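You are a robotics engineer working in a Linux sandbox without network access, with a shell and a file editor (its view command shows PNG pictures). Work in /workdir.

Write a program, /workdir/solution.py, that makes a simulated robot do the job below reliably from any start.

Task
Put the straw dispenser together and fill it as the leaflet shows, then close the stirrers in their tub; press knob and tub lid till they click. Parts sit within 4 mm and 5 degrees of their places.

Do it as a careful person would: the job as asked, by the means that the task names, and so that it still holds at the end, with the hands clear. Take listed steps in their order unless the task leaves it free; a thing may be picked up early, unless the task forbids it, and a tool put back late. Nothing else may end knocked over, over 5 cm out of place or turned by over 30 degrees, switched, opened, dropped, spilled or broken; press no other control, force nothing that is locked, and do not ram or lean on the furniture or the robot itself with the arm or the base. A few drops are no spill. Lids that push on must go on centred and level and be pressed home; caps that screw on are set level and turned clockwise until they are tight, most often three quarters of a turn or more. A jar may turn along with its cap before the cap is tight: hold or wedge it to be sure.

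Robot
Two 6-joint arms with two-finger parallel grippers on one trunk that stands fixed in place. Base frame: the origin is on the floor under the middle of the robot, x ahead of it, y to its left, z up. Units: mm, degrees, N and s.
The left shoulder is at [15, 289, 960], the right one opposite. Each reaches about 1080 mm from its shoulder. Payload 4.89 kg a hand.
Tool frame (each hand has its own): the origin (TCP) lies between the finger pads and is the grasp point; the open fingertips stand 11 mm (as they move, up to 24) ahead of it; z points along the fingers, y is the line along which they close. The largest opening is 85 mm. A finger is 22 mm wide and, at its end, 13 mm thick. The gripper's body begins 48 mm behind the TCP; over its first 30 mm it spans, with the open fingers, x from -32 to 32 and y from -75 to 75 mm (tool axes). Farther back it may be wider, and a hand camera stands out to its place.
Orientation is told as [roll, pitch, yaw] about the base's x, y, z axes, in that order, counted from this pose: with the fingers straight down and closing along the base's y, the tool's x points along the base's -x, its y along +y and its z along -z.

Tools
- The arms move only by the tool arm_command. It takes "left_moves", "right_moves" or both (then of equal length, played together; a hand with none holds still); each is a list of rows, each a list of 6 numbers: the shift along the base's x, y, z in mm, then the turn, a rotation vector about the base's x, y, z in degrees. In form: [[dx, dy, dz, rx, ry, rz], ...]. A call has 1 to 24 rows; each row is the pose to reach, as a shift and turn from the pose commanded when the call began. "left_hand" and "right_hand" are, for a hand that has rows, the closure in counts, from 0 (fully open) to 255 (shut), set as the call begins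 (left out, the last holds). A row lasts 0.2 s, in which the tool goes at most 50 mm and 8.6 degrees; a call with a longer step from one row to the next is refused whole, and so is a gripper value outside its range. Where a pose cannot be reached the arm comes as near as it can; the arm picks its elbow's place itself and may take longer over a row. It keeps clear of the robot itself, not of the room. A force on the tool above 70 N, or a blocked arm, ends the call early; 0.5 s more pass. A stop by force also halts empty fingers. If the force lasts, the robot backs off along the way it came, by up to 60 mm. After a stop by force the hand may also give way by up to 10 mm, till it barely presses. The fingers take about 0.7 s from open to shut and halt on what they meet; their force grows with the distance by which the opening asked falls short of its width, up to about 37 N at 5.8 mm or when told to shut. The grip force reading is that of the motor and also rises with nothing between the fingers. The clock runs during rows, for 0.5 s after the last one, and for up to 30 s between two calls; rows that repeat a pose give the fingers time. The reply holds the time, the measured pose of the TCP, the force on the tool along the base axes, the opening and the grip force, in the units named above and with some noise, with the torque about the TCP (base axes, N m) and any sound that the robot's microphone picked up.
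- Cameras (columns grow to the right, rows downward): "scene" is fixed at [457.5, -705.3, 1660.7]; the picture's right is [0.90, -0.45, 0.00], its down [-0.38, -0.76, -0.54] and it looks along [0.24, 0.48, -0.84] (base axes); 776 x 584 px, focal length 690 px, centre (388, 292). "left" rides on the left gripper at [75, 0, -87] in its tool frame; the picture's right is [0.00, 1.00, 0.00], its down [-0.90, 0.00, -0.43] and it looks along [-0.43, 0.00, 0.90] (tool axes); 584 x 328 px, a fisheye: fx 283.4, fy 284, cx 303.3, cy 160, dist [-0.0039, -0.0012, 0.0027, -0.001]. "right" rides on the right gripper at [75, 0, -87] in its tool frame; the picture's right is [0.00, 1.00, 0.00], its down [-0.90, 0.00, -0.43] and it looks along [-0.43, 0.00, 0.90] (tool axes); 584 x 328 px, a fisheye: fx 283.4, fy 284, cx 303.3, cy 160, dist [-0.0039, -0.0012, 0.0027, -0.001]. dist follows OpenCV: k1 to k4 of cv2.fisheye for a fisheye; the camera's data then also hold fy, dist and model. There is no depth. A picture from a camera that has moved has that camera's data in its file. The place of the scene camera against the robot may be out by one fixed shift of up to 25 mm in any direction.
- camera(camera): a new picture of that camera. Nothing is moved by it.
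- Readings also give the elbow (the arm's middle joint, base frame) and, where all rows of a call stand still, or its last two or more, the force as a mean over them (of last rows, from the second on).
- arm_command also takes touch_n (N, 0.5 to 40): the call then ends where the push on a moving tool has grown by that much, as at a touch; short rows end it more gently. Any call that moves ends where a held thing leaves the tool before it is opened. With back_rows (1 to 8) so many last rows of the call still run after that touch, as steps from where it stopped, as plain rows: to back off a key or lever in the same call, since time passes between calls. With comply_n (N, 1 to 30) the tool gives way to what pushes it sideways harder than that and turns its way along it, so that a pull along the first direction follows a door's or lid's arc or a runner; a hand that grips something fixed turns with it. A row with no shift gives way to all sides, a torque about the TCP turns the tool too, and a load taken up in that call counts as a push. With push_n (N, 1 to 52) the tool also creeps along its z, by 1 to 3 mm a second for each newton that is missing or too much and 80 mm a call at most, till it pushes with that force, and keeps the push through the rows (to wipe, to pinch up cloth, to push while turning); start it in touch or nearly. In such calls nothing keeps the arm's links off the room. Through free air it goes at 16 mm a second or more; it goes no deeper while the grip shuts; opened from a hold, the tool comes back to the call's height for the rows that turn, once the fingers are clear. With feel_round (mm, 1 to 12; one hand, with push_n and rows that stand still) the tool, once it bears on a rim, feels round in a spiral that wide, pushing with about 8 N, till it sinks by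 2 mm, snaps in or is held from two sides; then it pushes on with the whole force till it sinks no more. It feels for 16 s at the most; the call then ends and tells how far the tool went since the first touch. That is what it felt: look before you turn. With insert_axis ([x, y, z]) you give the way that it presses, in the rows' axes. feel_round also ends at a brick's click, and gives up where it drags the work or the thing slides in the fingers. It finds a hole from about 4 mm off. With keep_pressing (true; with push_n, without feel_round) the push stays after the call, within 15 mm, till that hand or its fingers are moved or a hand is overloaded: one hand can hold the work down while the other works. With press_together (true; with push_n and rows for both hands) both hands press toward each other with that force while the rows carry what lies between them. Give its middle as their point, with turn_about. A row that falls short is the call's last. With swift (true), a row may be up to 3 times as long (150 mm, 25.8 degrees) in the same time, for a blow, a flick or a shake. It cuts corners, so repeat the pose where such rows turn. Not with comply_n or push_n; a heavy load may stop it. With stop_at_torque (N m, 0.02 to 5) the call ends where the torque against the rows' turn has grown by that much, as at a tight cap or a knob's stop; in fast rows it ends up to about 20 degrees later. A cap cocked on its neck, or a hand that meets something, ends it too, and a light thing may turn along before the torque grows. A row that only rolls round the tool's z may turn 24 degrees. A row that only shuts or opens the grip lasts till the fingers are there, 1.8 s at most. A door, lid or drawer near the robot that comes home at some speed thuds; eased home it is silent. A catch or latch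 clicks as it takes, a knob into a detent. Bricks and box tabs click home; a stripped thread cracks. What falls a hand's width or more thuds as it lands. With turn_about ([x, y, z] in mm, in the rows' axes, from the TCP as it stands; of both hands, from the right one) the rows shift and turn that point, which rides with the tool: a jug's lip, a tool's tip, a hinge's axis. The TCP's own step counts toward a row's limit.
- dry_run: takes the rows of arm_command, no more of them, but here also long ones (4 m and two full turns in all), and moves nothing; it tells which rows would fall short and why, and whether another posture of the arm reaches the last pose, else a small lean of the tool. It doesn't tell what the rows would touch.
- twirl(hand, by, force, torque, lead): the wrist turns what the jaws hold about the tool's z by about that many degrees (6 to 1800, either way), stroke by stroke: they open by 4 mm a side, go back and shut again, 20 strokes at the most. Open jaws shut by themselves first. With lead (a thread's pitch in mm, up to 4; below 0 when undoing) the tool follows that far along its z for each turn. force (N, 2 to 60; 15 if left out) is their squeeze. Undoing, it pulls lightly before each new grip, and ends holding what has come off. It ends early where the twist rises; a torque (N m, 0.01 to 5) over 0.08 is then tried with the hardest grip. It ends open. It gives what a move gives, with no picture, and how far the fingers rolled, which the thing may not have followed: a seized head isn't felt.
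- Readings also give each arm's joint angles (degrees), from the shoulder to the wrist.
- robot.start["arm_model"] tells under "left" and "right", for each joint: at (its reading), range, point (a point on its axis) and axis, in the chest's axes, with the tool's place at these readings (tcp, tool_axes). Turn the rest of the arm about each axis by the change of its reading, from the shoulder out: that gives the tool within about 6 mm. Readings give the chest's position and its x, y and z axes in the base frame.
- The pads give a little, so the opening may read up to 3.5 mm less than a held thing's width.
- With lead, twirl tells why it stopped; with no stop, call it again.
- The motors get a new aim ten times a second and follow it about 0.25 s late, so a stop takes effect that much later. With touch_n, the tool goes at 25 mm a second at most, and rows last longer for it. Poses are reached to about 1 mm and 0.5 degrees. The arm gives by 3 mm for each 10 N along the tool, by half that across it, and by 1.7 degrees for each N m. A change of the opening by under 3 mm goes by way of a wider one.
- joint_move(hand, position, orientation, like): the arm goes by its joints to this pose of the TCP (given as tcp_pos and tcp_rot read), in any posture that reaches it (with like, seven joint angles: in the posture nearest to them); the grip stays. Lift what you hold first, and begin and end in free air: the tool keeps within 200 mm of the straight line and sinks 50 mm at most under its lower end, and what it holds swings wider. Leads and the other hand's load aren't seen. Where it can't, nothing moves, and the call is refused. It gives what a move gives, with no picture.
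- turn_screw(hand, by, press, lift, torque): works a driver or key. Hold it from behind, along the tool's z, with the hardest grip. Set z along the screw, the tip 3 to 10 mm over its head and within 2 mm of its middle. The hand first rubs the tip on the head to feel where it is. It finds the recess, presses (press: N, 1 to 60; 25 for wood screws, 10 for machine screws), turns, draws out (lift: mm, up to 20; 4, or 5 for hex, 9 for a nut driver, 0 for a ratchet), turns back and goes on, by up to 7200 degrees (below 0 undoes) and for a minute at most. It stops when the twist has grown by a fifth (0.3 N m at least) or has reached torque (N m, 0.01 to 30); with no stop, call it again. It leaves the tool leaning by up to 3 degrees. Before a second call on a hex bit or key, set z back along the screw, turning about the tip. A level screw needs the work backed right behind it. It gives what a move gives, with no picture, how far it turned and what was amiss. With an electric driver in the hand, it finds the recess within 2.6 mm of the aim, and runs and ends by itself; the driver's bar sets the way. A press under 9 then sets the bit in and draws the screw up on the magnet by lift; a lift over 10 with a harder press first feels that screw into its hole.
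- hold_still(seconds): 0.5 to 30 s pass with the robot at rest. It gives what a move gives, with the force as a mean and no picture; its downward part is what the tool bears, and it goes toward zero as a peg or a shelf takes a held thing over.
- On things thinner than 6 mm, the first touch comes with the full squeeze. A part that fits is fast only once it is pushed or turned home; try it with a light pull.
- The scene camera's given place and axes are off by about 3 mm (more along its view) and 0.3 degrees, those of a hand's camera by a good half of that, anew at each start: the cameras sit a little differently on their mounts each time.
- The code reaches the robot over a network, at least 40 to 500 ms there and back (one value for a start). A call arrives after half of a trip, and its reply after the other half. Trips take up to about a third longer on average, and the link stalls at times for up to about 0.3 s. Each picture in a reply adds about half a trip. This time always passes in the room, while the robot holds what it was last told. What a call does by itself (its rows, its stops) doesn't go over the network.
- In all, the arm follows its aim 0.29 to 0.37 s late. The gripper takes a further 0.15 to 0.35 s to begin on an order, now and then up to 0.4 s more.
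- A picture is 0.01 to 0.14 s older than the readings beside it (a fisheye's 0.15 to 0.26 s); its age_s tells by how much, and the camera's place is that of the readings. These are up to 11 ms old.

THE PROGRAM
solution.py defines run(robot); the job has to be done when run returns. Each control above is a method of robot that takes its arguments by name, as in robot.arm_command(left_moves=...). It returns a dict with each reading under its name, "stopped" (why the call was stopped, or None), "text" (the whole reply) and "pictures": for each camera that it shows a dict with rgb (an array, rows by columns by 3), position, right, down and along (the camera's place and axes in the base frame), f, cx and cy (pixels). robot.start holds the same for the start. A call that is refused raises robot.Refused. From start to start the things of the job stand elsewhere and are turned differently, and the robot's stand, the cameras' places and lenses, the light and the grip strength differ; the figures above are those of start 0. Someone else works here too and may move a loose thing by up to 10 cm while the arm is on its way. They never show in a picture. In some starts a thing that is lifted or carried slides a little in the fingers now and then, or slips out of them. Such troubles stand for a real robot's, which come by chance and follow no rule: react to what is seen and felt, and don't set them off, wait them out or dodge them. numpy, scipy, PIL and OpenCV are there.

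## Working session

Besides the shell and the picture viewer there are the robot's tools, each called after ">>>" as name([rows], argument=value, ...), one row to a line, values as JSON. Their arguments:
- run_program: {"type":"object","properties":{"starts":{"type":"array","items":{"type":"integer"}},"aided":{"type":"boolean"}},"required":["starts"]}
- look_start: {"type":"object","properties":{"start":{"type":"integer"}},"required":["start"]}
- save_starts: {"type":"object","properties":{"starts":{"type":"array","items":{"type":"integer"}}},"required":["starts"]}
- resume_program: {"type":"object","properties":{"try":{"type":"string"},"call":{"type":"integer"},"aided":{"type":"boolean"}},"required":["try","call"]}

Start 0 reads:
t: 0.0
left_tcp_pos: [601.2, 92.5, 1056.6]
left_tcp_rot: [0.0, 0.0, 0.0]
left_ft_force: [0.3, -0.5, -0.1]
left_wrist_torque: [0.0, -0.05, 0.0]
left_opening: 84.9
left_finger_force: 0.0
left_joint angles: [19.0, 18.0, 0.0, 81.6, 99.6, 90.0, 19.0]
left_elbow: [180.2, 371.5, 1362.7]
right_tcp_pos: [505.5, -319.6, 1061.8]
right_tcp_rot: [0.0, 0.0, 0.0]
right_ft_force: [-0.3, -0.9, 0.6]
right_wrist_torque: [0.0, -0.02, -0.01]
right_opening: 85.2
right_finger_force: 0.1
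right_joint angles: [-4.4, -6.4, 0.0, 108.0, 101.6, 90.0, -4.4]
right_elbow: [14.6, -409.0, 1380.7]
chest position: [-0.1, 0.1, 959.9]
chest axes: [[1.0, 0.0, 0.0], [0.0, 1.0, 0.0], [0.0, 0.0, 1.0]]
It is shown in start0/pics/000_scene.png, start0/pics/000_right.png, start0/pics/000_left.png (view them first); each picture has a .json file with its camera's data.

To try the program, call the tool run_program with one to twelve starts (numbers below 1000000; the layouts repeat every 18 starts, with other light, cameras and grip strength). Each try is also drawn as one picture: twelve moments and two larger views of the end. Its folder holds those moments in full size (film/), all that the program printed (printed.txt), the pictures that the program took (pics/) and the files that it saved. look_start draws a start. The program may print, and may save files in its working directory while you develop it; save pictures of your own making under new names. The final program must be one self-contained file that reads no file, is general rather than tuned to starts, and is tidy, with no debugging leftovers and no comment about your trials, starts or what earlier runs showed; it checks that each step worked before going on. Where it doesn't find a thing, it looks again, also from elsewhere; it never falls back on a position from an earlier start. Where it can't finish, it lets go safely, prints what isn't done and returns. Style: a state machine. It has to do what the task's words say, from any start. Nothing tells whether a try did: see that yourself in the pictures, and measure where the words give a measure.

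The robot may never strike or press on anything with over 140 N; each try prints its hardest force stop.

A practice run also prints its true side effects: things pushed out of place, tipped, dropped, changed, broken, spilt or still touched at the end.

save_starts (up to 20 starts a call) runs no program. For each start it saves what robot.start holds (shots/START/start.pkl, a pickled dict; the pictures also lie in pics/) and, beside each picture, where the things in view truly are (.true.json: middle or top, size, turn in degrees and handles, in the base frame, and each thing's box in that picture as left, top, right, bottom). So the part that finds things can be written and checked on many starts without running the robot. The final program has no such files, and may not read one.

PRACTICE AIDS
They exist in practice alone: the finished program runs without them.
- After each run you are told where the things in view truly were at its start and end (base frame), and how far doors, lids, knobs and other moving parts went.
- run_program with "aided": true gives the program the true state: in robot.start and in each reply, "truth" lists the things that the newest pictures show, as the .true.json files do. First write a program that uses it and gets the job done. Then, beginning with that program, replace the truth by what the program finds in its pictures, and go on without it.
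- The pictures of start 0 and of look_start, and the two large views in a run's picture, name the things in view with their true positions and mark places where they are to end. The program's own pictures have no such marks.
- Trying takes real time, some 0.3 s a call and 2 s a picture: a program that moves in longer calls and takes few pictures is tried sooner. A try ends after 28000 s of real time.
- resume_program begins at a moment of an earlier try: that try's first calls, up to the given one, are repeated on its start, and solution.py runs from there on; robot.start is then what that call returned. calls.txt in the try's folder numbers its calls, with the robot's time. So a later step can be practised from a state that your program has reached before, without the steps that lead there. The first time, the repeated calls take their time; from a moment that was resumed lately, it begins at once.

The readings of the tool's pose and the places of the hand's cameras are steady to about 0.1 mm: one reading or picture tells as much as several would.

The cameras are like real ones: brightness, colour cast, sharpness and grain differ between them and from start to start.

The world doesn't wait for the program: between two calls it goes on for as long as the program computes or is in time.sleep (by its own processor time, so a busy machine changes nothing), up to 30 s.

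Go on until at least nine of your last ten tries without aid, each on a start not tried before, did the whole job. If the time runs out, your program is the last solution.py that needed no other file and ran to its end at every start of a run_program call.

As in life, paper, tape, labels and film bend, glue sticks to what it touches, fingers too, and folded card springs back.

```bash
cd /workdir; ls -laR . | head -50; cat start0/pics/*.json; nproc; free -g; python3 -c "import cv2, scipy, numpy; print(cv2.__version__, scipy.__version__, numpy.__version__)"; pip list 2>/dev/null
```

```text
.:
total 16
drwxr-xr-x  4 agent agent 4096 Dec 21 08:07 .
drwxr-xr-x 22 root  root  4096 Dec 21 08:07 ..
drwxr-xr-x  2 agent agent 4096 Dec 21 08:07 pics
drwxr-xr-x  3 agent agent 4096 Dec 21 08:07 start0

./pics:
total 8
drwxr-xr-x 2 agent agent 4096 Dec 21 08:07 .
drwxr-xr-x 4 agent agent 4096 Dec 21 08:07 ..

./start0:
total 12
drwxr-xr-x 3 agent agent 4096 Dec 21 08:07 .
drwxr-xr-x 4 agent agent 4096 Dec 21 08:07 ..
drwxr-xr-x 2 agent agent 4096 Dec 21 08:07 pics

./start0/pics:
total 1124
drwxr-xr-x 2 agent agent   4096 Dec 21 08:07 .
drwxr-xr-x 3 agent agent   4096 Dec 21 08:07 ..
-rw-r--r-- 1 agent agent    264 Jan  1  1970 000_left.json
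-rw-r--r-- 1 agent agent 263879 Jan  1  1970 000_left.png
-rw-r--r-- 1 agent agent    271 Jan  1  1970 000_right.json
-rw-r--r-- 1 agent agent 241753 Jan  1  1970 000_right.png
-rw-r--r-- 1 agent agent    197 Jan  1  1970 000_scene.json
-rw-r--r-- 1 agent agent 616365 Jan  1  1970 000_scene.png
{"position": [525.3, 92.3, 1143.9], "right": [0.0004, 1.0, 0.0003], "down": [0.903, -0.0004, 0.4296], "along": [0.4296, 0.0, -0.903], "f": 283.4, "cx": 303.3, "cy": 160.0, "fy": 284.0, "dist": [-0.0039, -0.0012, 0.0027, -0.001], "model": "fisheye", "age_s": 0.165}{"position": [430.6, -319.9, 1149.0], "right": [0.0001, 1.0, 0.0003], "down": [0.9029, -0.0002, 0.4297], "along": [0.4297, 0.0002, -0.9029], "f": 283.4, "cx": 303.3, "cy": 160.0, "fy": 284.0, "dist": [-0.0039, -0.0012, 0.0027, -0.001], "model": "fisheye", "age_s": 0.224}{"position": [457.5, -705.3, 1660.7], "right": [0.8951, -0.4458, 0.0], "down": [-0.3764, -0.7558, -0.5359], "along": [0.2389, 0.4797, -0.8443], "f": 689.7, "cx": 388.0, "cy": 292.0, "age_s": 0.035}2
               total        used        free      shared  buff/cache   available
Mem:               3           0           3           0           0           3
Swap:              0           0           0
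4.12.0 1.16.1 2.3.5
```

View /workdir/start0/pics/000_scene.png

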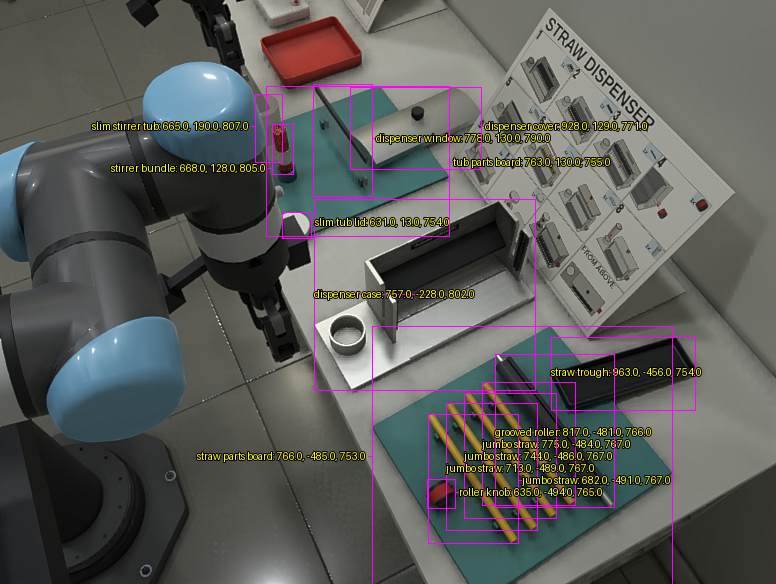

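View /workdir/start0/pics/000_right.png

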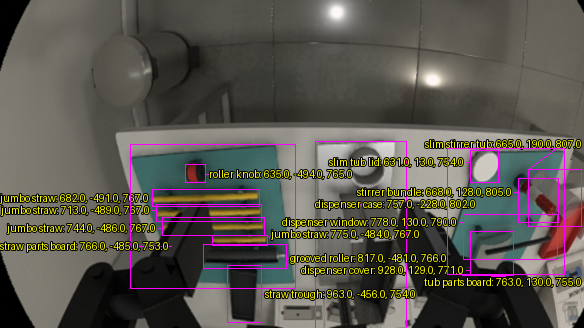

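View /workdir/start0/pics/000_left.png

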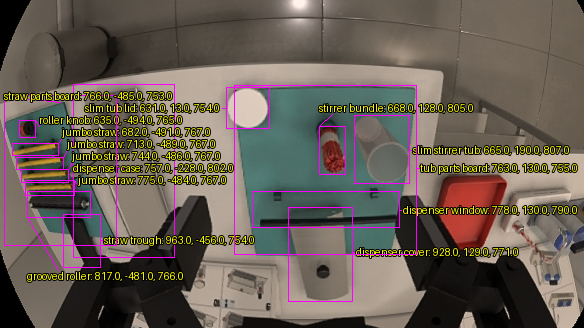

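>>> save_starts(starts=[0,1,2,3,4,5,6,7,8,9,10,11,12,13,14,15,16,17])

```text
shots/0: start.pkl, pics/000_scene.true.json, pics/000_right.true.json, pics/000_left.true.json
shots/1: start.pkl, pics/000_scene.true.json, pics/000_right.true.json, pics/000_left.true.json
shots/2: start.pkl, pics/000_scene.true.json, pics/000_right.true.json, pics/000_left.true.json
shots/3: start.pkl, pics/000_scene.true.json, pics/000_right.true.json, pics/000_left.true.json
shots/4: start.pkl, pics/000_scene.true.json, pics/000_right.true.json, pics/000_left.true.json
shots/5: start.pkl, pics/000_scene.true.json, pics/000_right.true.json, pics/000_left.true.json
shots/6: start.pkl, pics/000_scene.true.json, pics/000_right.true.json, pics/000_left.true.json
shots/7: start.pkl, pics/000_scene.true.json, pics/000_right.true.json, pics/000_left.true.json
shots/8: start.pkl, pics/000_scene.true.json, pics/000_right.true.json, pics/000_left.true.json
shots/9: start.pkl, pics/000_scene.true.json, pics/000_right.true.json, pics/000_left.true.json
shots/10: start.pkl, pics/000_scene.true.json, pics/000_right.true.json, pics/000_left.true.json
shots/11: start.pkl, pics/000_scene.true.json, pics/000_right.true.json, pics/000_left.true.json
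shots/12: start.pkl, pics/000_scene.true.json, pics/000_right.true.json, pics/000_left.true.json
shots/13: start.pkl, pics/000_scene.true.json, pics/000_right.true.json, pics/000_left.true.json
shots/14: start.pkl, pics/000_scene.true.json, pics/000_right.true.json, pics/000_left.true.json
shots/15: start.pkl, pics/000_scene.true.json, pics/000_right.true.json, pics/000_left.true.json
shots/16: start.pkl, pics/000_scene.true.json, pics/000_right.true.json, pics/000_left.true.json
shots/17: start.pkl, pics/000_scene.true.json, pics/000_right.true.json, pics/000_left.true.json
```

```bash
cd /workdir; ls -R shots/0; cat shots/0/pics/000_scene.true.json; echo; python3 -c "
import pickle
s=pickle.load(open('shots/0/start.pkl','rb'))
for k,v in s.items():
    if k=='pictures':
        for c,p in v.items(): print(c,{a:(b if a!='rgb' else b.shape) for a,b in p.items()})
    else: print(k,':',v)
"
```

```text
shots/0:
pics
start.pkl

shots/0/pics:
000_left.json
000_left.png
000_left.true.json
000_right.json
000_right.png
000_right.true.json
000_scene.json
000_scene.png
000_scene.true.json
{"time_s": 0.0, "things": [{"name": "dispenser case", "centre": [757.0, -228.0, 802.0], "size": [330.0, 126.0, 125.0], "yaw": 3.0, "tilt": 0, "foot_top_z": [740.0, 865.0], "box": [314, 199, 535, 390]}, {"name": "jumbo straw", "centre": [775.0, -484.0, 767.0], "size": [10.0, 10.0, 197.0], "yaw": -176.0, "tilt": 90, "foot_top_z": [761.0, 773.0], "box": [482, 382, 575, 505]}, {"name": "jumbo straw", "centre": [744.0, -486.0, 767.0], "size": [10.0, 10.0, 197.0], "yaw": -176.0, "tilt": 90, "foot_top_z": [761.0, 773.0], "box": [464, 393, 556, 518]}, {"name": "jumbo straw", "centre": [713.0, -489.0, 767.0], "size": [10.0, 10.0, 197.0], "yaw": -176.0, "tilt": 90, "foot_top_z": [761.0, 773.0], "box":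 [446, 403, 537, 530]}, {"name": "jumbo straw", "centre": [682.0, -491.0, 767.0], "size": [10.0, 10.0, 197.0], "yaw": -176.0, "tilt": 90, "foot_top_z": [761.0, 773.0], "box": [428, 414, 518, 543]}, {"name": "straw trough", "centre": [963.0, -456.0, 754.0], "size": [208.0, 58.0, 17.0], "yaw": 171.0, "tilt": 3, "foot_top_z": [740.0, 769.0], "box": [551, 337, 695, 410]}, {"name": "grooved roller", "centre": [817.0, -481.0, 766.0], "size": [29.0, 30.0, 256.0], "yaw": 4.0, "tilt": 90, "foot_top_z": [751.0, 782.0], "box": [495, 354, 614, 507]}, {"name": "dispenser window", "centre": [778.0, 130.0, 790.0], "size": [222.0, 6.0, 83.0], "yaw": -89.0, "tilt": 0, "foot_top_z": [748.0, 831.0], "box": [313, 84, 372, 196]}, {"name": "dispenser cover", "centre": [928.0, 129.0, 771.0], "size": [243.0, 92.0, 46.0], "yaw": -172.0, "tilt": 4, "foot_top_z": [740.0, 801.0], "box": [350, 87, 481, 169]}, {"name": "slim stirrer tub", "centre": [665.0, 190.0, 807.0], "size": [52.0, 52.0, 118.0], "yaw": 92.0, "tilt": 0, "foot_top_z": [748.0, 866.0], "box": [255, 94, 282, 162]}, {"name": "stirrer bundle", "centre": [668.0, 128.0, 805.0], "size": [24.0, 24.0, 114.0], "yaw": -89.0, "tilt": 0, "foot_top_z": [748.0, 862.0], "box": [272, 124, 293, 174]}, {"name": "roller knob", "centre": [635.0, -494.0, 765.0], "size": [30.0, 30.0, 24.0], "yaw": 4.0, "tilt": 90, "foot_top_z": [747.0, 783.0], "box": [427, 479, 455, 508]}, {"name": "slim tub lid", "centre": [631.0, 13.0, 754.0], "size": [59.0, 59.0, 12.0], "yaw": -67.0, "tilt": 0, "foot_top_z": [748.0, 760.0], "box": [282, 212, 311, 238]}, {"name": "tub parts board", "centre": [763.0, 130.0, 755.0], "size": [270.0, 320.0, 30.0], "yaw": -89.0, "tilt": 0, "foot_top_z": [740.0, 770.0], "box": [266, 86, 449, 236]}, {"name": "straw parts board", "centre": [766.0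, -485.0, 753.0], "size": [270.0, 320.0, 26.0], "yaw": -86.0, "tilt": 0, "foot_top_z": [740.0, 766.0], "box": [372, 326, 672, 584]}]}
stopped : None
text : t: 0.0
left_tcp_pos: [601.2, 92.5, 1056.6]
left_tcp_rot: [0.0, 0.0, 0.0]
left_ft_force: [0.3, -0.5, -0.1]
left_wrist_torque: [0.0, -0.05, 0.0]
left_opening: 84.9
left_finger_force: 0.0
left_joint angles: [19.0, 18.0, 0.0, 81.6, 99.6, 90.0, 19.0]
left_elbow: [180.2, 371.5, 1362.7]
right_tcp_pos: [505.5, -319.6, 1061.8]
right_tcp_rot: [0.0, 0.0, 0.0]
right_ft_force: [-0.3, -0.9, 0.6]
right_wrist_torque: [0.0, -0.02, -0.01]
right_opening: 85.2
right_finger_force: 0.1
right_joint angles: [-4.4, -6.4, 0.0, 108.0, 101.6, 90.0, -4.4]
right_elbow: [14.6, -409.0, 1380.7]
chest position: [-0.1, 0.1, 959.9]
chest axes: [[1.0, 0.0, 0.0], [0.0, 1.0, 0.0], [0.0, 0.0, 1.0]]
t : 0.0
left_tcp_pos : [601.2, 92.5, 1056.6]
left_tcp_rot : [0.0, 0.0, 0.0]
left_ft_force : [0.3, -0.5, -0.1]
left_wrist_torque : [0.0, -0.05, 0.0]
left_opening : 84.9
left_finger_force : 0.0
left_joint angles : [19.0, 18.0, 0.0, 81.6, 99.6, 90.0, 19.0]
left_elbow : [180.2, 371.5, 1362.7]
right_tcp_pos : [505.5, -319.6, 1061.8]
right_tcp_rot : [0.0, 0.0, 0.0]
right_ft_force : [-0.3, -0.9, 0.6]
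right_wrist_torque : [0.0, -0.02, -0.01]
right_opening : 85.2
right_finger_force : 0.1
right_joint angles : [-4.4, -6.4, 0.0, 108.0, 101.6, 90.0, -4.4]
right_elbow : [14.6, -409.0, 1380.7]
chest position : [-0.1, 0.1, 959.9]
chest axes : [[1.0, 0.0, 0.0], [0.0, 1.0, 0.0], [0.0, 0.0, 1.0]]
scene {'position': array([ 457.5, -705.3, 1660.7]), 'right': array([ 0.8951, -0.4458,  0.    ]), 'down': array([-0.3764, -0.7558, -0.5359]), 'along': array([ 0.2389,  0.4797, -0.8443]), 'f': 689.7, 'cx': 388.0, 'cy': 292.0, 'age_s': 0.035, 'rgb': (584, 776, 3)}
right {'position': array([ 430.6, -319.9, 1149. ]), 'right': array([1.e-04, 1.e+00, 3.e-04]), 'down': array([ 9.029e-01, -2.000e-04,  4.297e-01]), 'along': array([ 4.297e-01,  2.000e-04, -9.029e-01]), 'f': 283.4, 'cx': 303.3, 'cy': 160.0, 'fy': 284.0, 'dist': array([-0.0039, -0.0012,  0.0027, -0.001 ]), 'model': 'fisheye', 'age_s': 0.224, 'rgb': (328, 584, 3)}
left {'position': array([ 525.3,   92.3, 1143.9]), 'right': array([4.e-04, 1.e+00, 3.e-04]), 'down': array([ 9.030e-01, -4.000e-04,  4.296e-01]), 'along': array([ 0.4296,  0.    , -0.903 ]), 'f': 283.4, 'cx': 303.3, 'cy': 160.0, 'fy': 284.0, 'dist': array([-0.0039, -0.0012,  0.0027, -0.001 ]), 'model': 'fisheye', 'age_s': 0.165, 'rgb': (328, 584, 3)}
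arm_model : {'left': {'at': [18.95, 18.04, 0.0, 81.58, 99.64, 89.98, 18.95], 'range': [[-170.0, 170.0], [-95.0, 112.0], [0.0, 0.0], [2.0, 164.0], [-66.0, 273.0], [-170.0, 170.0], [-175.0, 175.0]], 'point': [[60.0, 420.0, 0.0], [15.2, 289.5, 0.0], [15.2, 289.5, 0.0], [182.2, 370.6, 404.1], [547.8, 245.1, 338.6], [506.5, 125.0, 338.6], [601.1, 92.5, 238.6]], 'axis': [[0.0, 0.0, -1.0], [0.3248, 0.9458, 0.0], [0.0, 0.0, 0.0], [0.3248, 0.9458, 0.0], [-0.3248, -0.9458, 0.0], [0.9458, -0.3248, 0.0002], [-0.0001, 0.0003, 1.0]], 'slides': [False, False, False, False, False, False, False], 'tcp': [601.1, 92.4, 96.5], 'tool_axes': [[-1.0, 0.0, -0.0001], [0.0, 1.0, -0.0003], [0.0001, -0.0003, -1.0]]}, 'right': {'at': [-4.35, -6.43, 0.0, 107.98, 101.55, 90.0, -4.35], 'range': [[-170.0, 170.0], [-95.0, 112.0], [0.0, 0.0], [2.0, 164.0], [-66.0, 273.0], [-170.0, 170.0], [-175.0, 175.0]], 'point': [[60.0, -420.0, 0.0], [70.5, -282.4, 0.0], [70.5, -282.4, 0.0], [13.1, -409.4, 422.3], [396.0, -438.5, 343.9], [405.7, -311.9, 343.9], [505.4, -319.5, 243.9]], 'axis': [[0.0, 0.0, 1.0], [0.0759, 0.9971, 0.0], [0.0, 0.0, 0.0], [0.0759, 0.9971, 0.0], [-0.0759, -0.9971, 0.0], [-0.9971, 0.0759, -0.0001], [0.0001, 0.0, -1.0]], 'slides': [False, False, False, False, False, False, False], 'tcp': [505.4, -319.5, 101.8], 'tool_axes': [[-1.0, 0.0, -0.0001], [0.0, 1.0, 0.0], [0.0001, 0.0, -1.0]]}}
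```

View /workdir/shots/0/pics/000_scene.png

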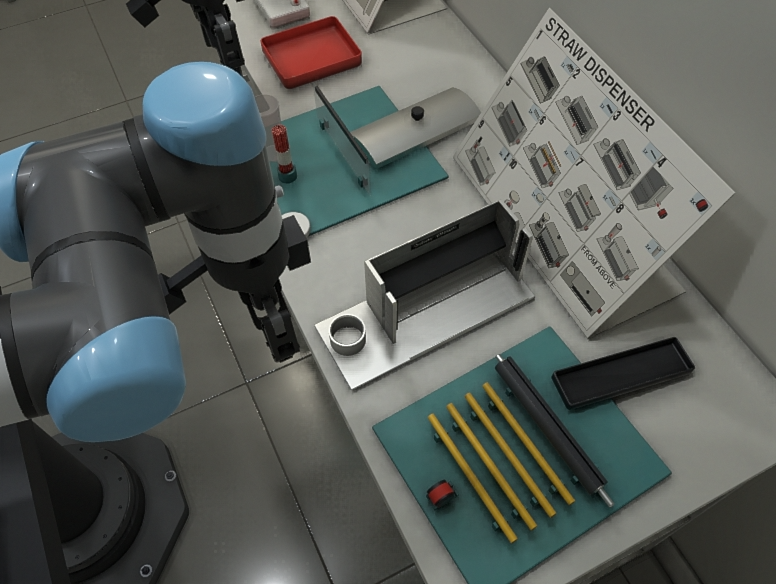

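```bash
cd /workdir; mkdir -p v; python3 -c "
from PIL import Image
for k in range(3):
    im=Image.new('RGB',(776*3,584*2))
    for i in range(6):
        im.paste(Image.open(f'shots/{k*6+i}/pics/000_scene.png'),((i%3)*776,(i//3)*584))
    im.save(f'v/scenes{k}.png')
"
python3 -c "
import json,pickle
for s in range(18):
    T={}
    for c in ['scene','left','right']:
        for t in json.load(open(f'shots/{s}/pics/000_{c}.true.json'))['things']:
            T[(t['name'],tuple(t['centre']))]=t
    st=pickle.load(open(f'shots/{s}/start.pkl','rb'))
    print('---',s,st['left_tcp_pos'],st['right_tcp_pos'],st['pictures']['scene']['position'],st['chest position'])
    for k,t in sorted(T.items()): print('  ',t['name'],t['centre'],t['size'],t['yaw'],t['tilt'],t['foot_top_z'])
" > v/truth.txt; head -120 v/truth.txt
```

```text
--- 0 [601.2, 92.5, 1056.6] [505.5, -319.6, 1061.8] [ 457.5 -705.3 1660.7] [-0.1, 0.1, 959.9]
   dispenser case [757.0, -228.0, 802.0] [330.0, 126.0, 125.0] 3.0 0 [740.0, 865.0]
   dispenser cover [928.0, 129.0, 771.0] [243.0, 92.0, 46.0] -172.0 4 [740.0, 801.0]
   dispenser window [778.0, 130.0, 790.0] [222.0, 6.0, 83.0] -89.0 0 [748.0, 831.0]
   grooved roller [817.0, -481.0, 766.0] [29.0, 30.0, 256.0] 4.0 90 [751.0, 782.0]
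   jumbo straw [682.0, -491.0, 767.0] [10.0, 10.0, 197.0] -176.0 90 [761.0, 773.0]
   jumbo straw [713.0, -489.0, 767.0] [10.0, 10.0, 197.0] -176.0 90 [761.0, 773.0]
   jumbo straw [744.0, -486.0, 767.0] [10.0, 10.0, 197.0] -176.0 90 [761.0, 773.0]
   jumbo straw [775.0, -484.0, 767.0] [10.0, 10.0, 197.0] -176.0 90 [761.0, 773.0]
   roller knob [635.0, -494.0, 765.0] [30.0, 30.0, 24.0] 4.0 90 [747.0, 783.0]
   slim stirrer tub [665.0, 190.0, 807.0] [52.0, 52.0, 118.0] 92.0 0 [748.0, 866.0]
   slim tub lid [631.0, 13.0, 754.0] [59.0, 59.0, 12.0] -67.0 0 [748.0, 760.0]
   stirrer bundle [668.0, 128.0, 805.0] [24.0, 24.0, 114.0] -89.0 0 [748.0, 862.0]
   straw parts board [766.0, -485.0, 753.0] [270.0, 320.0, 26.0] -86.0 0 [740.0, 766.0]
   straw trough [963.0, -456.0, 754.0] [208.0, 58.0, 17.0] 171.0 3 [740.0, 769.0]
   tub parts board [763.0, 130.0, 755.0] [270.0, 320.0, 30.0] -89.0 0 [740.0, 770.0]
--- 1 [705.7, 332.2, 1015.0] [667.5, -251.2, 1063.8] [ 491.3  117.1 1883.5] [-0.2, 0.0, 960.0]
   dispenser case [808.0, -19.0, 802.0] [330.0, 126.0, 125.0] 40.0 0 [740.0, 865.0]
   dispenser cover [928.0, 330.0, 771.0] [243.0, 92.0, 46.0] -83.0 0 [748.0, 794.0]
   dispenser window [839.0, 319.0, 790.0] [222.0, 6.0, 83.0] -83.0 0 [748.0, 831.0]
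   grooved roller [865.0, -351.0, 766.0] [29.0, 30.0, 256.0] -2.0 90 [751.0, 782.0]
   jumbo straw [730.0, -347.0, 767.0] [10.0, 10.0, 197.0] 178.0 90 [761.0, 773.0]
   jumbo straw [761.0, -348.0, 767.0] [10.0, 10.0, 197.0] 178.0 90 [761.0, 773.0]
   jumbo straw [792.0, -349.0, 767.0] [10.0, 10.0, 197.0] 178.0 90 [761.0, 773.0]
   jumbo straw [823.0, -350.0, 767.0] [10.0, 10.0, 197.0] 178.0 90 [761.0, 773.0]
   roller knob [683.0, -346.0, 765.0] [30.0, 30.0, 24.0] -2.0 90 [747.0, 783.0]
   scrap tray [885.0, 560.0, 755.0] [140.0, 170.0, 30.0] -90.0 0 [740.0, 770.0]
   slim stirrer tub [740.0, 412.0, 807.0] [52.0, 52.0, 118.0] 20.0 0 [748.0, 866.0]
   slim tub lid [702.0, 190.0, 754.0] [59.0, 59.0, 12.0] -178.0 0 [748.0, 760.0]
   stirrer bundle [729.0, 307.0, 805.0] [24.0, 24.0, 114.0] -83.0 0 [748.0, 862.0]
   straw parts board [814.0, -350.0, 753.0] [270.0, 320.0, 26.0] -92.0 0 [740.0, 766.0]
   straw trough [987.0, -363.0, 755.0] [208.0, 58.0, 17.0] 75.0 7 [740.0, 770.0]
   tub parts board [824.0, 318.0, 755.0] [270.0, 320.0, 30.0] -83.0 0 [740.0, 770.0]
--- 2 [555.7, 212.4, 1055.4] [676.6, -339.7, 1088.7] [ 459.2  358.8 1676. ] [-0.1, -0.0, 960.1]
   dispenser case [808.0, -69.0, 802.0] [330.0, 126.0, 125.0] 150.0 0 [740.0, 865.0]
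   dispenser cover [934.0, 266.0, 771.0] [243.0, 92.0, 46.0] -87.0 0 [748.0, 794.0]
   dispenser window [844.0, 262.0, 790.0] [222.0, 6.0, 83.0] -87.0 0 [748.0, 831.0]
   grooved roller [884.0, -391.0, 766.0] [29.0, 30.0, 256.0] 0.0 90 [751.0, 782.0]
   jumbo straw [748.0, -390.0, 767.0] [10.0, 10.0, 197.0] 180.0 90 [761.0, 773.0]
   jumbo straw [779.0, -390.0, 767.0] [10.0, 10.0, 197.0] 180.0 90 [761.0, 773.0]
   jumbo straw [810.0, -391.0, 767.0] [10.0, 10.0, 197.0] 180.0 90 [761.0, 773.0]
   jumbo straw [841.0, -391.0, 767.0] [10.0, 10.0, 197.0] 180.0 90 [761.0, 773.0]
   roller knob [702.0, -390.0, 765.0] [30.0, 30.0, 24.0] 0.0 90 [747.0, 783.0]
   slim stirrer tub [787.0, 241.0, 807.0] [52.0, 52.0, 118.0] 0.0 0 [748.0, 866.0]
   slim tub lid [661.0, 219.0, 752.0] [59.0, 59.0, 12.0] -164.0 12 [739.0, 765.0]
   stirrer bundle [734.0, 257.0, 805.0] [24.0, 24.0, 114.0] -87.0 0 [748.0, 862.0]
   straw parts board [833.0, -391.0, 753.0] [270.0, 320.0, 26.0] -90.0 0 [740.0, 766.0]
   straw trough [1033.0, -376.0, 754.0] [208.0, 58.0, 17.0] -171.0 3 [740.0, 769.0]
   tub parts board [829.0, 261.0, 755.0] [270.0, 320.0, 30.0] -87.0 0 [740.0, 770.0]
--- 3 [543.4, 137.3, 1106.8] [499.7, -254.1, 1082.3] [ 209.2 -676.1 1946.9] [0.1, 0.2, 959.9]
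   dispenser case [770.0, -112.0, 802.0] [330.0, 126.0, 125.0] 158.0 0 [740.0, 865.0]
   dispenser cover [982.0, 257.0, 769.0] [243.0, 92.0, 46.0] -21.0 3 [740.0, 798.0]
   dispenser window [796.0, 242.0, 790.0] [222.0, 6.0, 83.0] -88.0 0 [748.0, 831.0]
   grooved roller [826.0, -395.0, 766.0] [29.0, 30.0, 256.0] 0.0 90 [751.0, 782.0]
   jumbo straw [691.0, -395.0, 767.0] [10.0, 10.0, 197.0] -180.0 90 [761.0, 773.0]
   jumbo straw [722.0, -395.0, 767.0] [10.0, 10.0, 197.0] -180.0 90 [761.0, 773.0]
   jumbo straw [753.0, -395.0, 767.0] [10.0, 10.0, 197.0] -180.0 90 [761.0, 773.0]
   jumbo straw [784.0, -395.0, 767.0] [10.0, 10.0, 197.0] -180.0 90 [761.0, 773.0]
   roller knob [644.0, -395.0, 765.0] [30.0, 30.0, 24.0] 0.0 90 [747.0, 783.0]
   slim stirrer tub [713.0, 328.0, 807.0] [52.0, 52.0, 118.0] -54.0 0 [748.0, 866.0]
   slim tub lid [629.0, 309.0, 754.0] [59.0, 59.0, 12.0] -163.0 0 [748.0, 760.0]
   stirrer bundle [686.0, 239.0, 805.0] [24.0, 24.0, 114.0] -88.0 0 [748.0, 862.0]
   straw trough [897.0, -395.0, 756.0] [208.0, 58.0, 17.0] -90.0 0 [748.0, 765.0]
   tub parts board [781.0, 242.0, 755.0] [270.0, 320.0, 30.0] -88.0 0 [740.0, 770.0]
--- 4 [538.8, 154.6, 1093.5] [633.4, -443.3, 1031.0] [ 187.2 -148.5 1904.6] [-0.1, 0.0, 960.0]
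   dispenser case [620.0, -68.0, 802.0] [330.0, 126.0, 125.0] -173.0 0 [740.0, 865.0]
   dispenser cover [787.0, 230.0, 771.0] [243.0, 92.0, 46.0] 128.0 4 [740.0, 802.0]
   dispenser window [640.0, 205.0, 790.0] [222.0, 6.0, 83.0] -90.0 0 [748.0, 831.0]
   grooved roller [681.0, -457.0, 766.0] [29.0, 30.0, 256.0] -1.0 90 [751.0, 782.0]
   jumbo straw [545.0, -454.0, 767.0] [10.0, 10.0, 197.0] 179.0 90 [761.0, 773.0]
   jumbo straw [576.0, -455.0, 767.0] [10.0, 10.0, 197.0] 179.0 90 [761.0, 773.0]
   jumbo straw [607.0, -456.0, 767.0] [10.0, 10.0, 197.0] 179.0 90 [761.0, 773.0]
   jumbo straw [638.0, -456.0, 767.0] [10.0, 10.0, 197.0] 179.0 90 [761.0, 773.0]
   roller knob [499.0, -453.0, 765.0] [30.0, 30.0, 24.0] -1.0 90 [747.0, 783.0]
   slim stirrer tub [470.0, 311.0, 807.0] [52.0, 52.0, 118.0] -160.0 0 [748.0, 866.0]
   slim tub lid [462.0, 137.0, 753.0] [59.0, 59.0, 12.0] 111.0 15 [738.0, 769.0]
   stirrer bundle [530.0, 205.0, 805.0] [24.0, 24.0, 114.0] -90.0 0 [748.0, 862.0]
   straw parts board [630.0, -456.0, 753.0] [270.0, 320.0, 26.0] -91.0 0 [740.0, 766.0]
   straw trough [825.0, -519.0, 754.0] [208.0, 58.0, 17.0] -160.0 3 [740.0, 769.0]
   tub parts board [625.0, 205.0, 755.0] [270.0, 320.0, 30.0] -90.0 0 [740.0, 770.0]
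--- 5 [603.2, 147.2, 1041.6] [564.5, -389.1, 1098.9] [ 318.2 -855.3 1446. ] [-0.0, -0.1, 959.9]
   dispenser case [715.0, -124.0, 802.0] [330.0, 126.0, 125.0] -164.0 0 [740.0, 865.0]
   dispenser cover [905.0, 236.0, 768.0] [243.0, 92.0, 46.0] -90.0 5 [740.0, 796.0]
   dispenser window [741.0, 200.0, 790.0] [222.0, 6.0, 83.0] -89.0 0 [748.0, 831.0]
   grooved roller [759.0, -439.0, 766.0] [29.0, 30.0, 256.0] -3.0 90 [751.0, 782.0]
   jumbo straw [624.0, -432.0, 767.0] [10.0, 10.0, 197.0] 177.0 90 [761.0, 773.0]
   jumbo straw [655.0, -433.0, 767.0] [10.0, 10.0, 197.0] 177.0 90 [761.0, 773.0]
   jumbo straw [686.0, -435.0, 767.0] [10.0, 10.0, 197.0] 177.0 90 [761.0, 773.0]
   jumbo straw [717.0, -437.0, 767.0] [10.0, 10.0, 197.0] 177.0 90 [761.0, 773.0]
   roller knob [577.0, -429.0, 765.0] [30.0, 30.0, 24.0] -3.0 90 [747.0, 783.0]
   slim stirrer tub [605.0, 322.0, 807.0] [52.0, 52.0, 118.0] -53.0 0 [748.0, 866.0]
   slim tub lid [557.0, 56.0, 750.0] [59.0, 59.0, 12.0] -57.0 9 [739.0, 761.0]
   stirrer bundle [631.0, 198.0, 805.0] [24.0, 24.0, 114.0] -89.0 0 [748.0, 862.0]
   straw parts board [708.0, -436.0, 753.0] [270.0, 320.0, 26.0] -93.0 0 [740.0, 766.0]
   straw trough [927.0, -408.0, 754.0] [208.0, 58.0, 17.0] 170.0 3 [740.0, 767.0]
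   tub parts board [726.0, 200.0, 755.0] [270.0, 320.0, 30.0] -89.0 0 [740.0, 770.0]
--- 6 [574.7, 185.5, 1074.6] [626.7, -247.8, 1113.8] [ -41.9  802.  2278. ] [-0.1, 0.2, 960.0]
   dispenser case [769.0, -20.0, 802.0] [330.0, 126.0, 125.0] -92.0 0 [740.0, 865.0]
   dispenser cover [964.0, 306.0, 770.0] [243.0, 92.0, 46.0] 171.0 3 [740.0, 799.0]
   dispenser window [795.0, 306.0, 790.0] [222.0, 6.0, 83.0] -89.0 0 [748.0, 831.0]
   grooved roller [817.0, -352.0, 766.0] [29.0, 30.0, 256.0] 1.0 90 [751.0, 782.0]
   jumbo straw [681.0, -355.0, 767.0] [10.0, 10.0, 197.0] -179.0 90 [761.0, 773.0]
   jumbo straw [712.0, -354.0, 767.0] [10.0, 10.0, 197.0] -179.0 90 [761.0, 773.0]
   jumbo straw [743.0, -354.0, 767.0] [10.0, 10.0, 197.0] -179.0 90 [761.0, 773.0]
   jumbo straw [774.0, -353.0, 767.0] [10.0, 10.0, 197.0] -179.0 90 [761.0, 773.0]
   roller knob [635.0, -356.0, 765.0] [30.0, 30.0, 24.0] 1.0 90 [747.0, 783.0]
   slim stirrer tub [653.0, 429.0, 807.0] [52.0, 52.0, 118.0] 38.0 0 [748.0, 866.0]
   slim tub lid [631.0, 185.0, 752.0] [59.0, 59.0, 12.0] -20.0 13 [737.0, 767.0]
   stirrer bundle [685.0, 304.0, 805.0] [24.0, 24.0, 114.0] -89.0 0 [748.0, 862.0]
   straw parts board [766.0, -353.0, 753.0] [270.0, 320.0, 26.0] -89.0 0 [740.0, 766.0]
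   straw trough [940.0, -403.0, 755.0] [208.0, 58.0, 17.0] 62.0 5 [740.0, 771.0]
   tub parts board [780.0, 306.0, 755.0] [270.0, 320.0, 30.0] -89.0 0 [740.0, 770.0]
--- 7 [556.5, 68.0, 1105.7] [588.0, -379.2, 1020.5] [ 436.1 -722.3 1783.6] [0.0, -0.3, 960.1]
   dispenser case [723.0, -173.0, 802.0] [330.0, 126.0, 125.0] -28.0 0 [740.0, 865.0]
   dispenser cover [830.0, 155.0, 771.0] [243.0, 92.0, 46.0] -90.0 0 [748.0, 794.0]
   dispenser window [740.0, 155.0, 790.0] [222.0, 6.0, 83.0] -90.0 0 [748.0, 831.0]
   grooved roller [782.0, -487.0, 766.0] [29.0, 30.0, 256.0] 3.0 90 [751.0, 782.0]
   jumbo straw [647.0, -493.0, 767.0] [10.0, 10.0, 197.0] -177.0 90 [761.0, 773.0]
   jumbo straw [678.0, -492.0, 767.0] [10.0, 10.0, 197.0] -177.0 90 [761.0, 773.0]
   jumbo straw [709.0, -490.0, 767.0] [10.0, 10.0, 197.0] -177.0 90 [761.0, 773.0]
```

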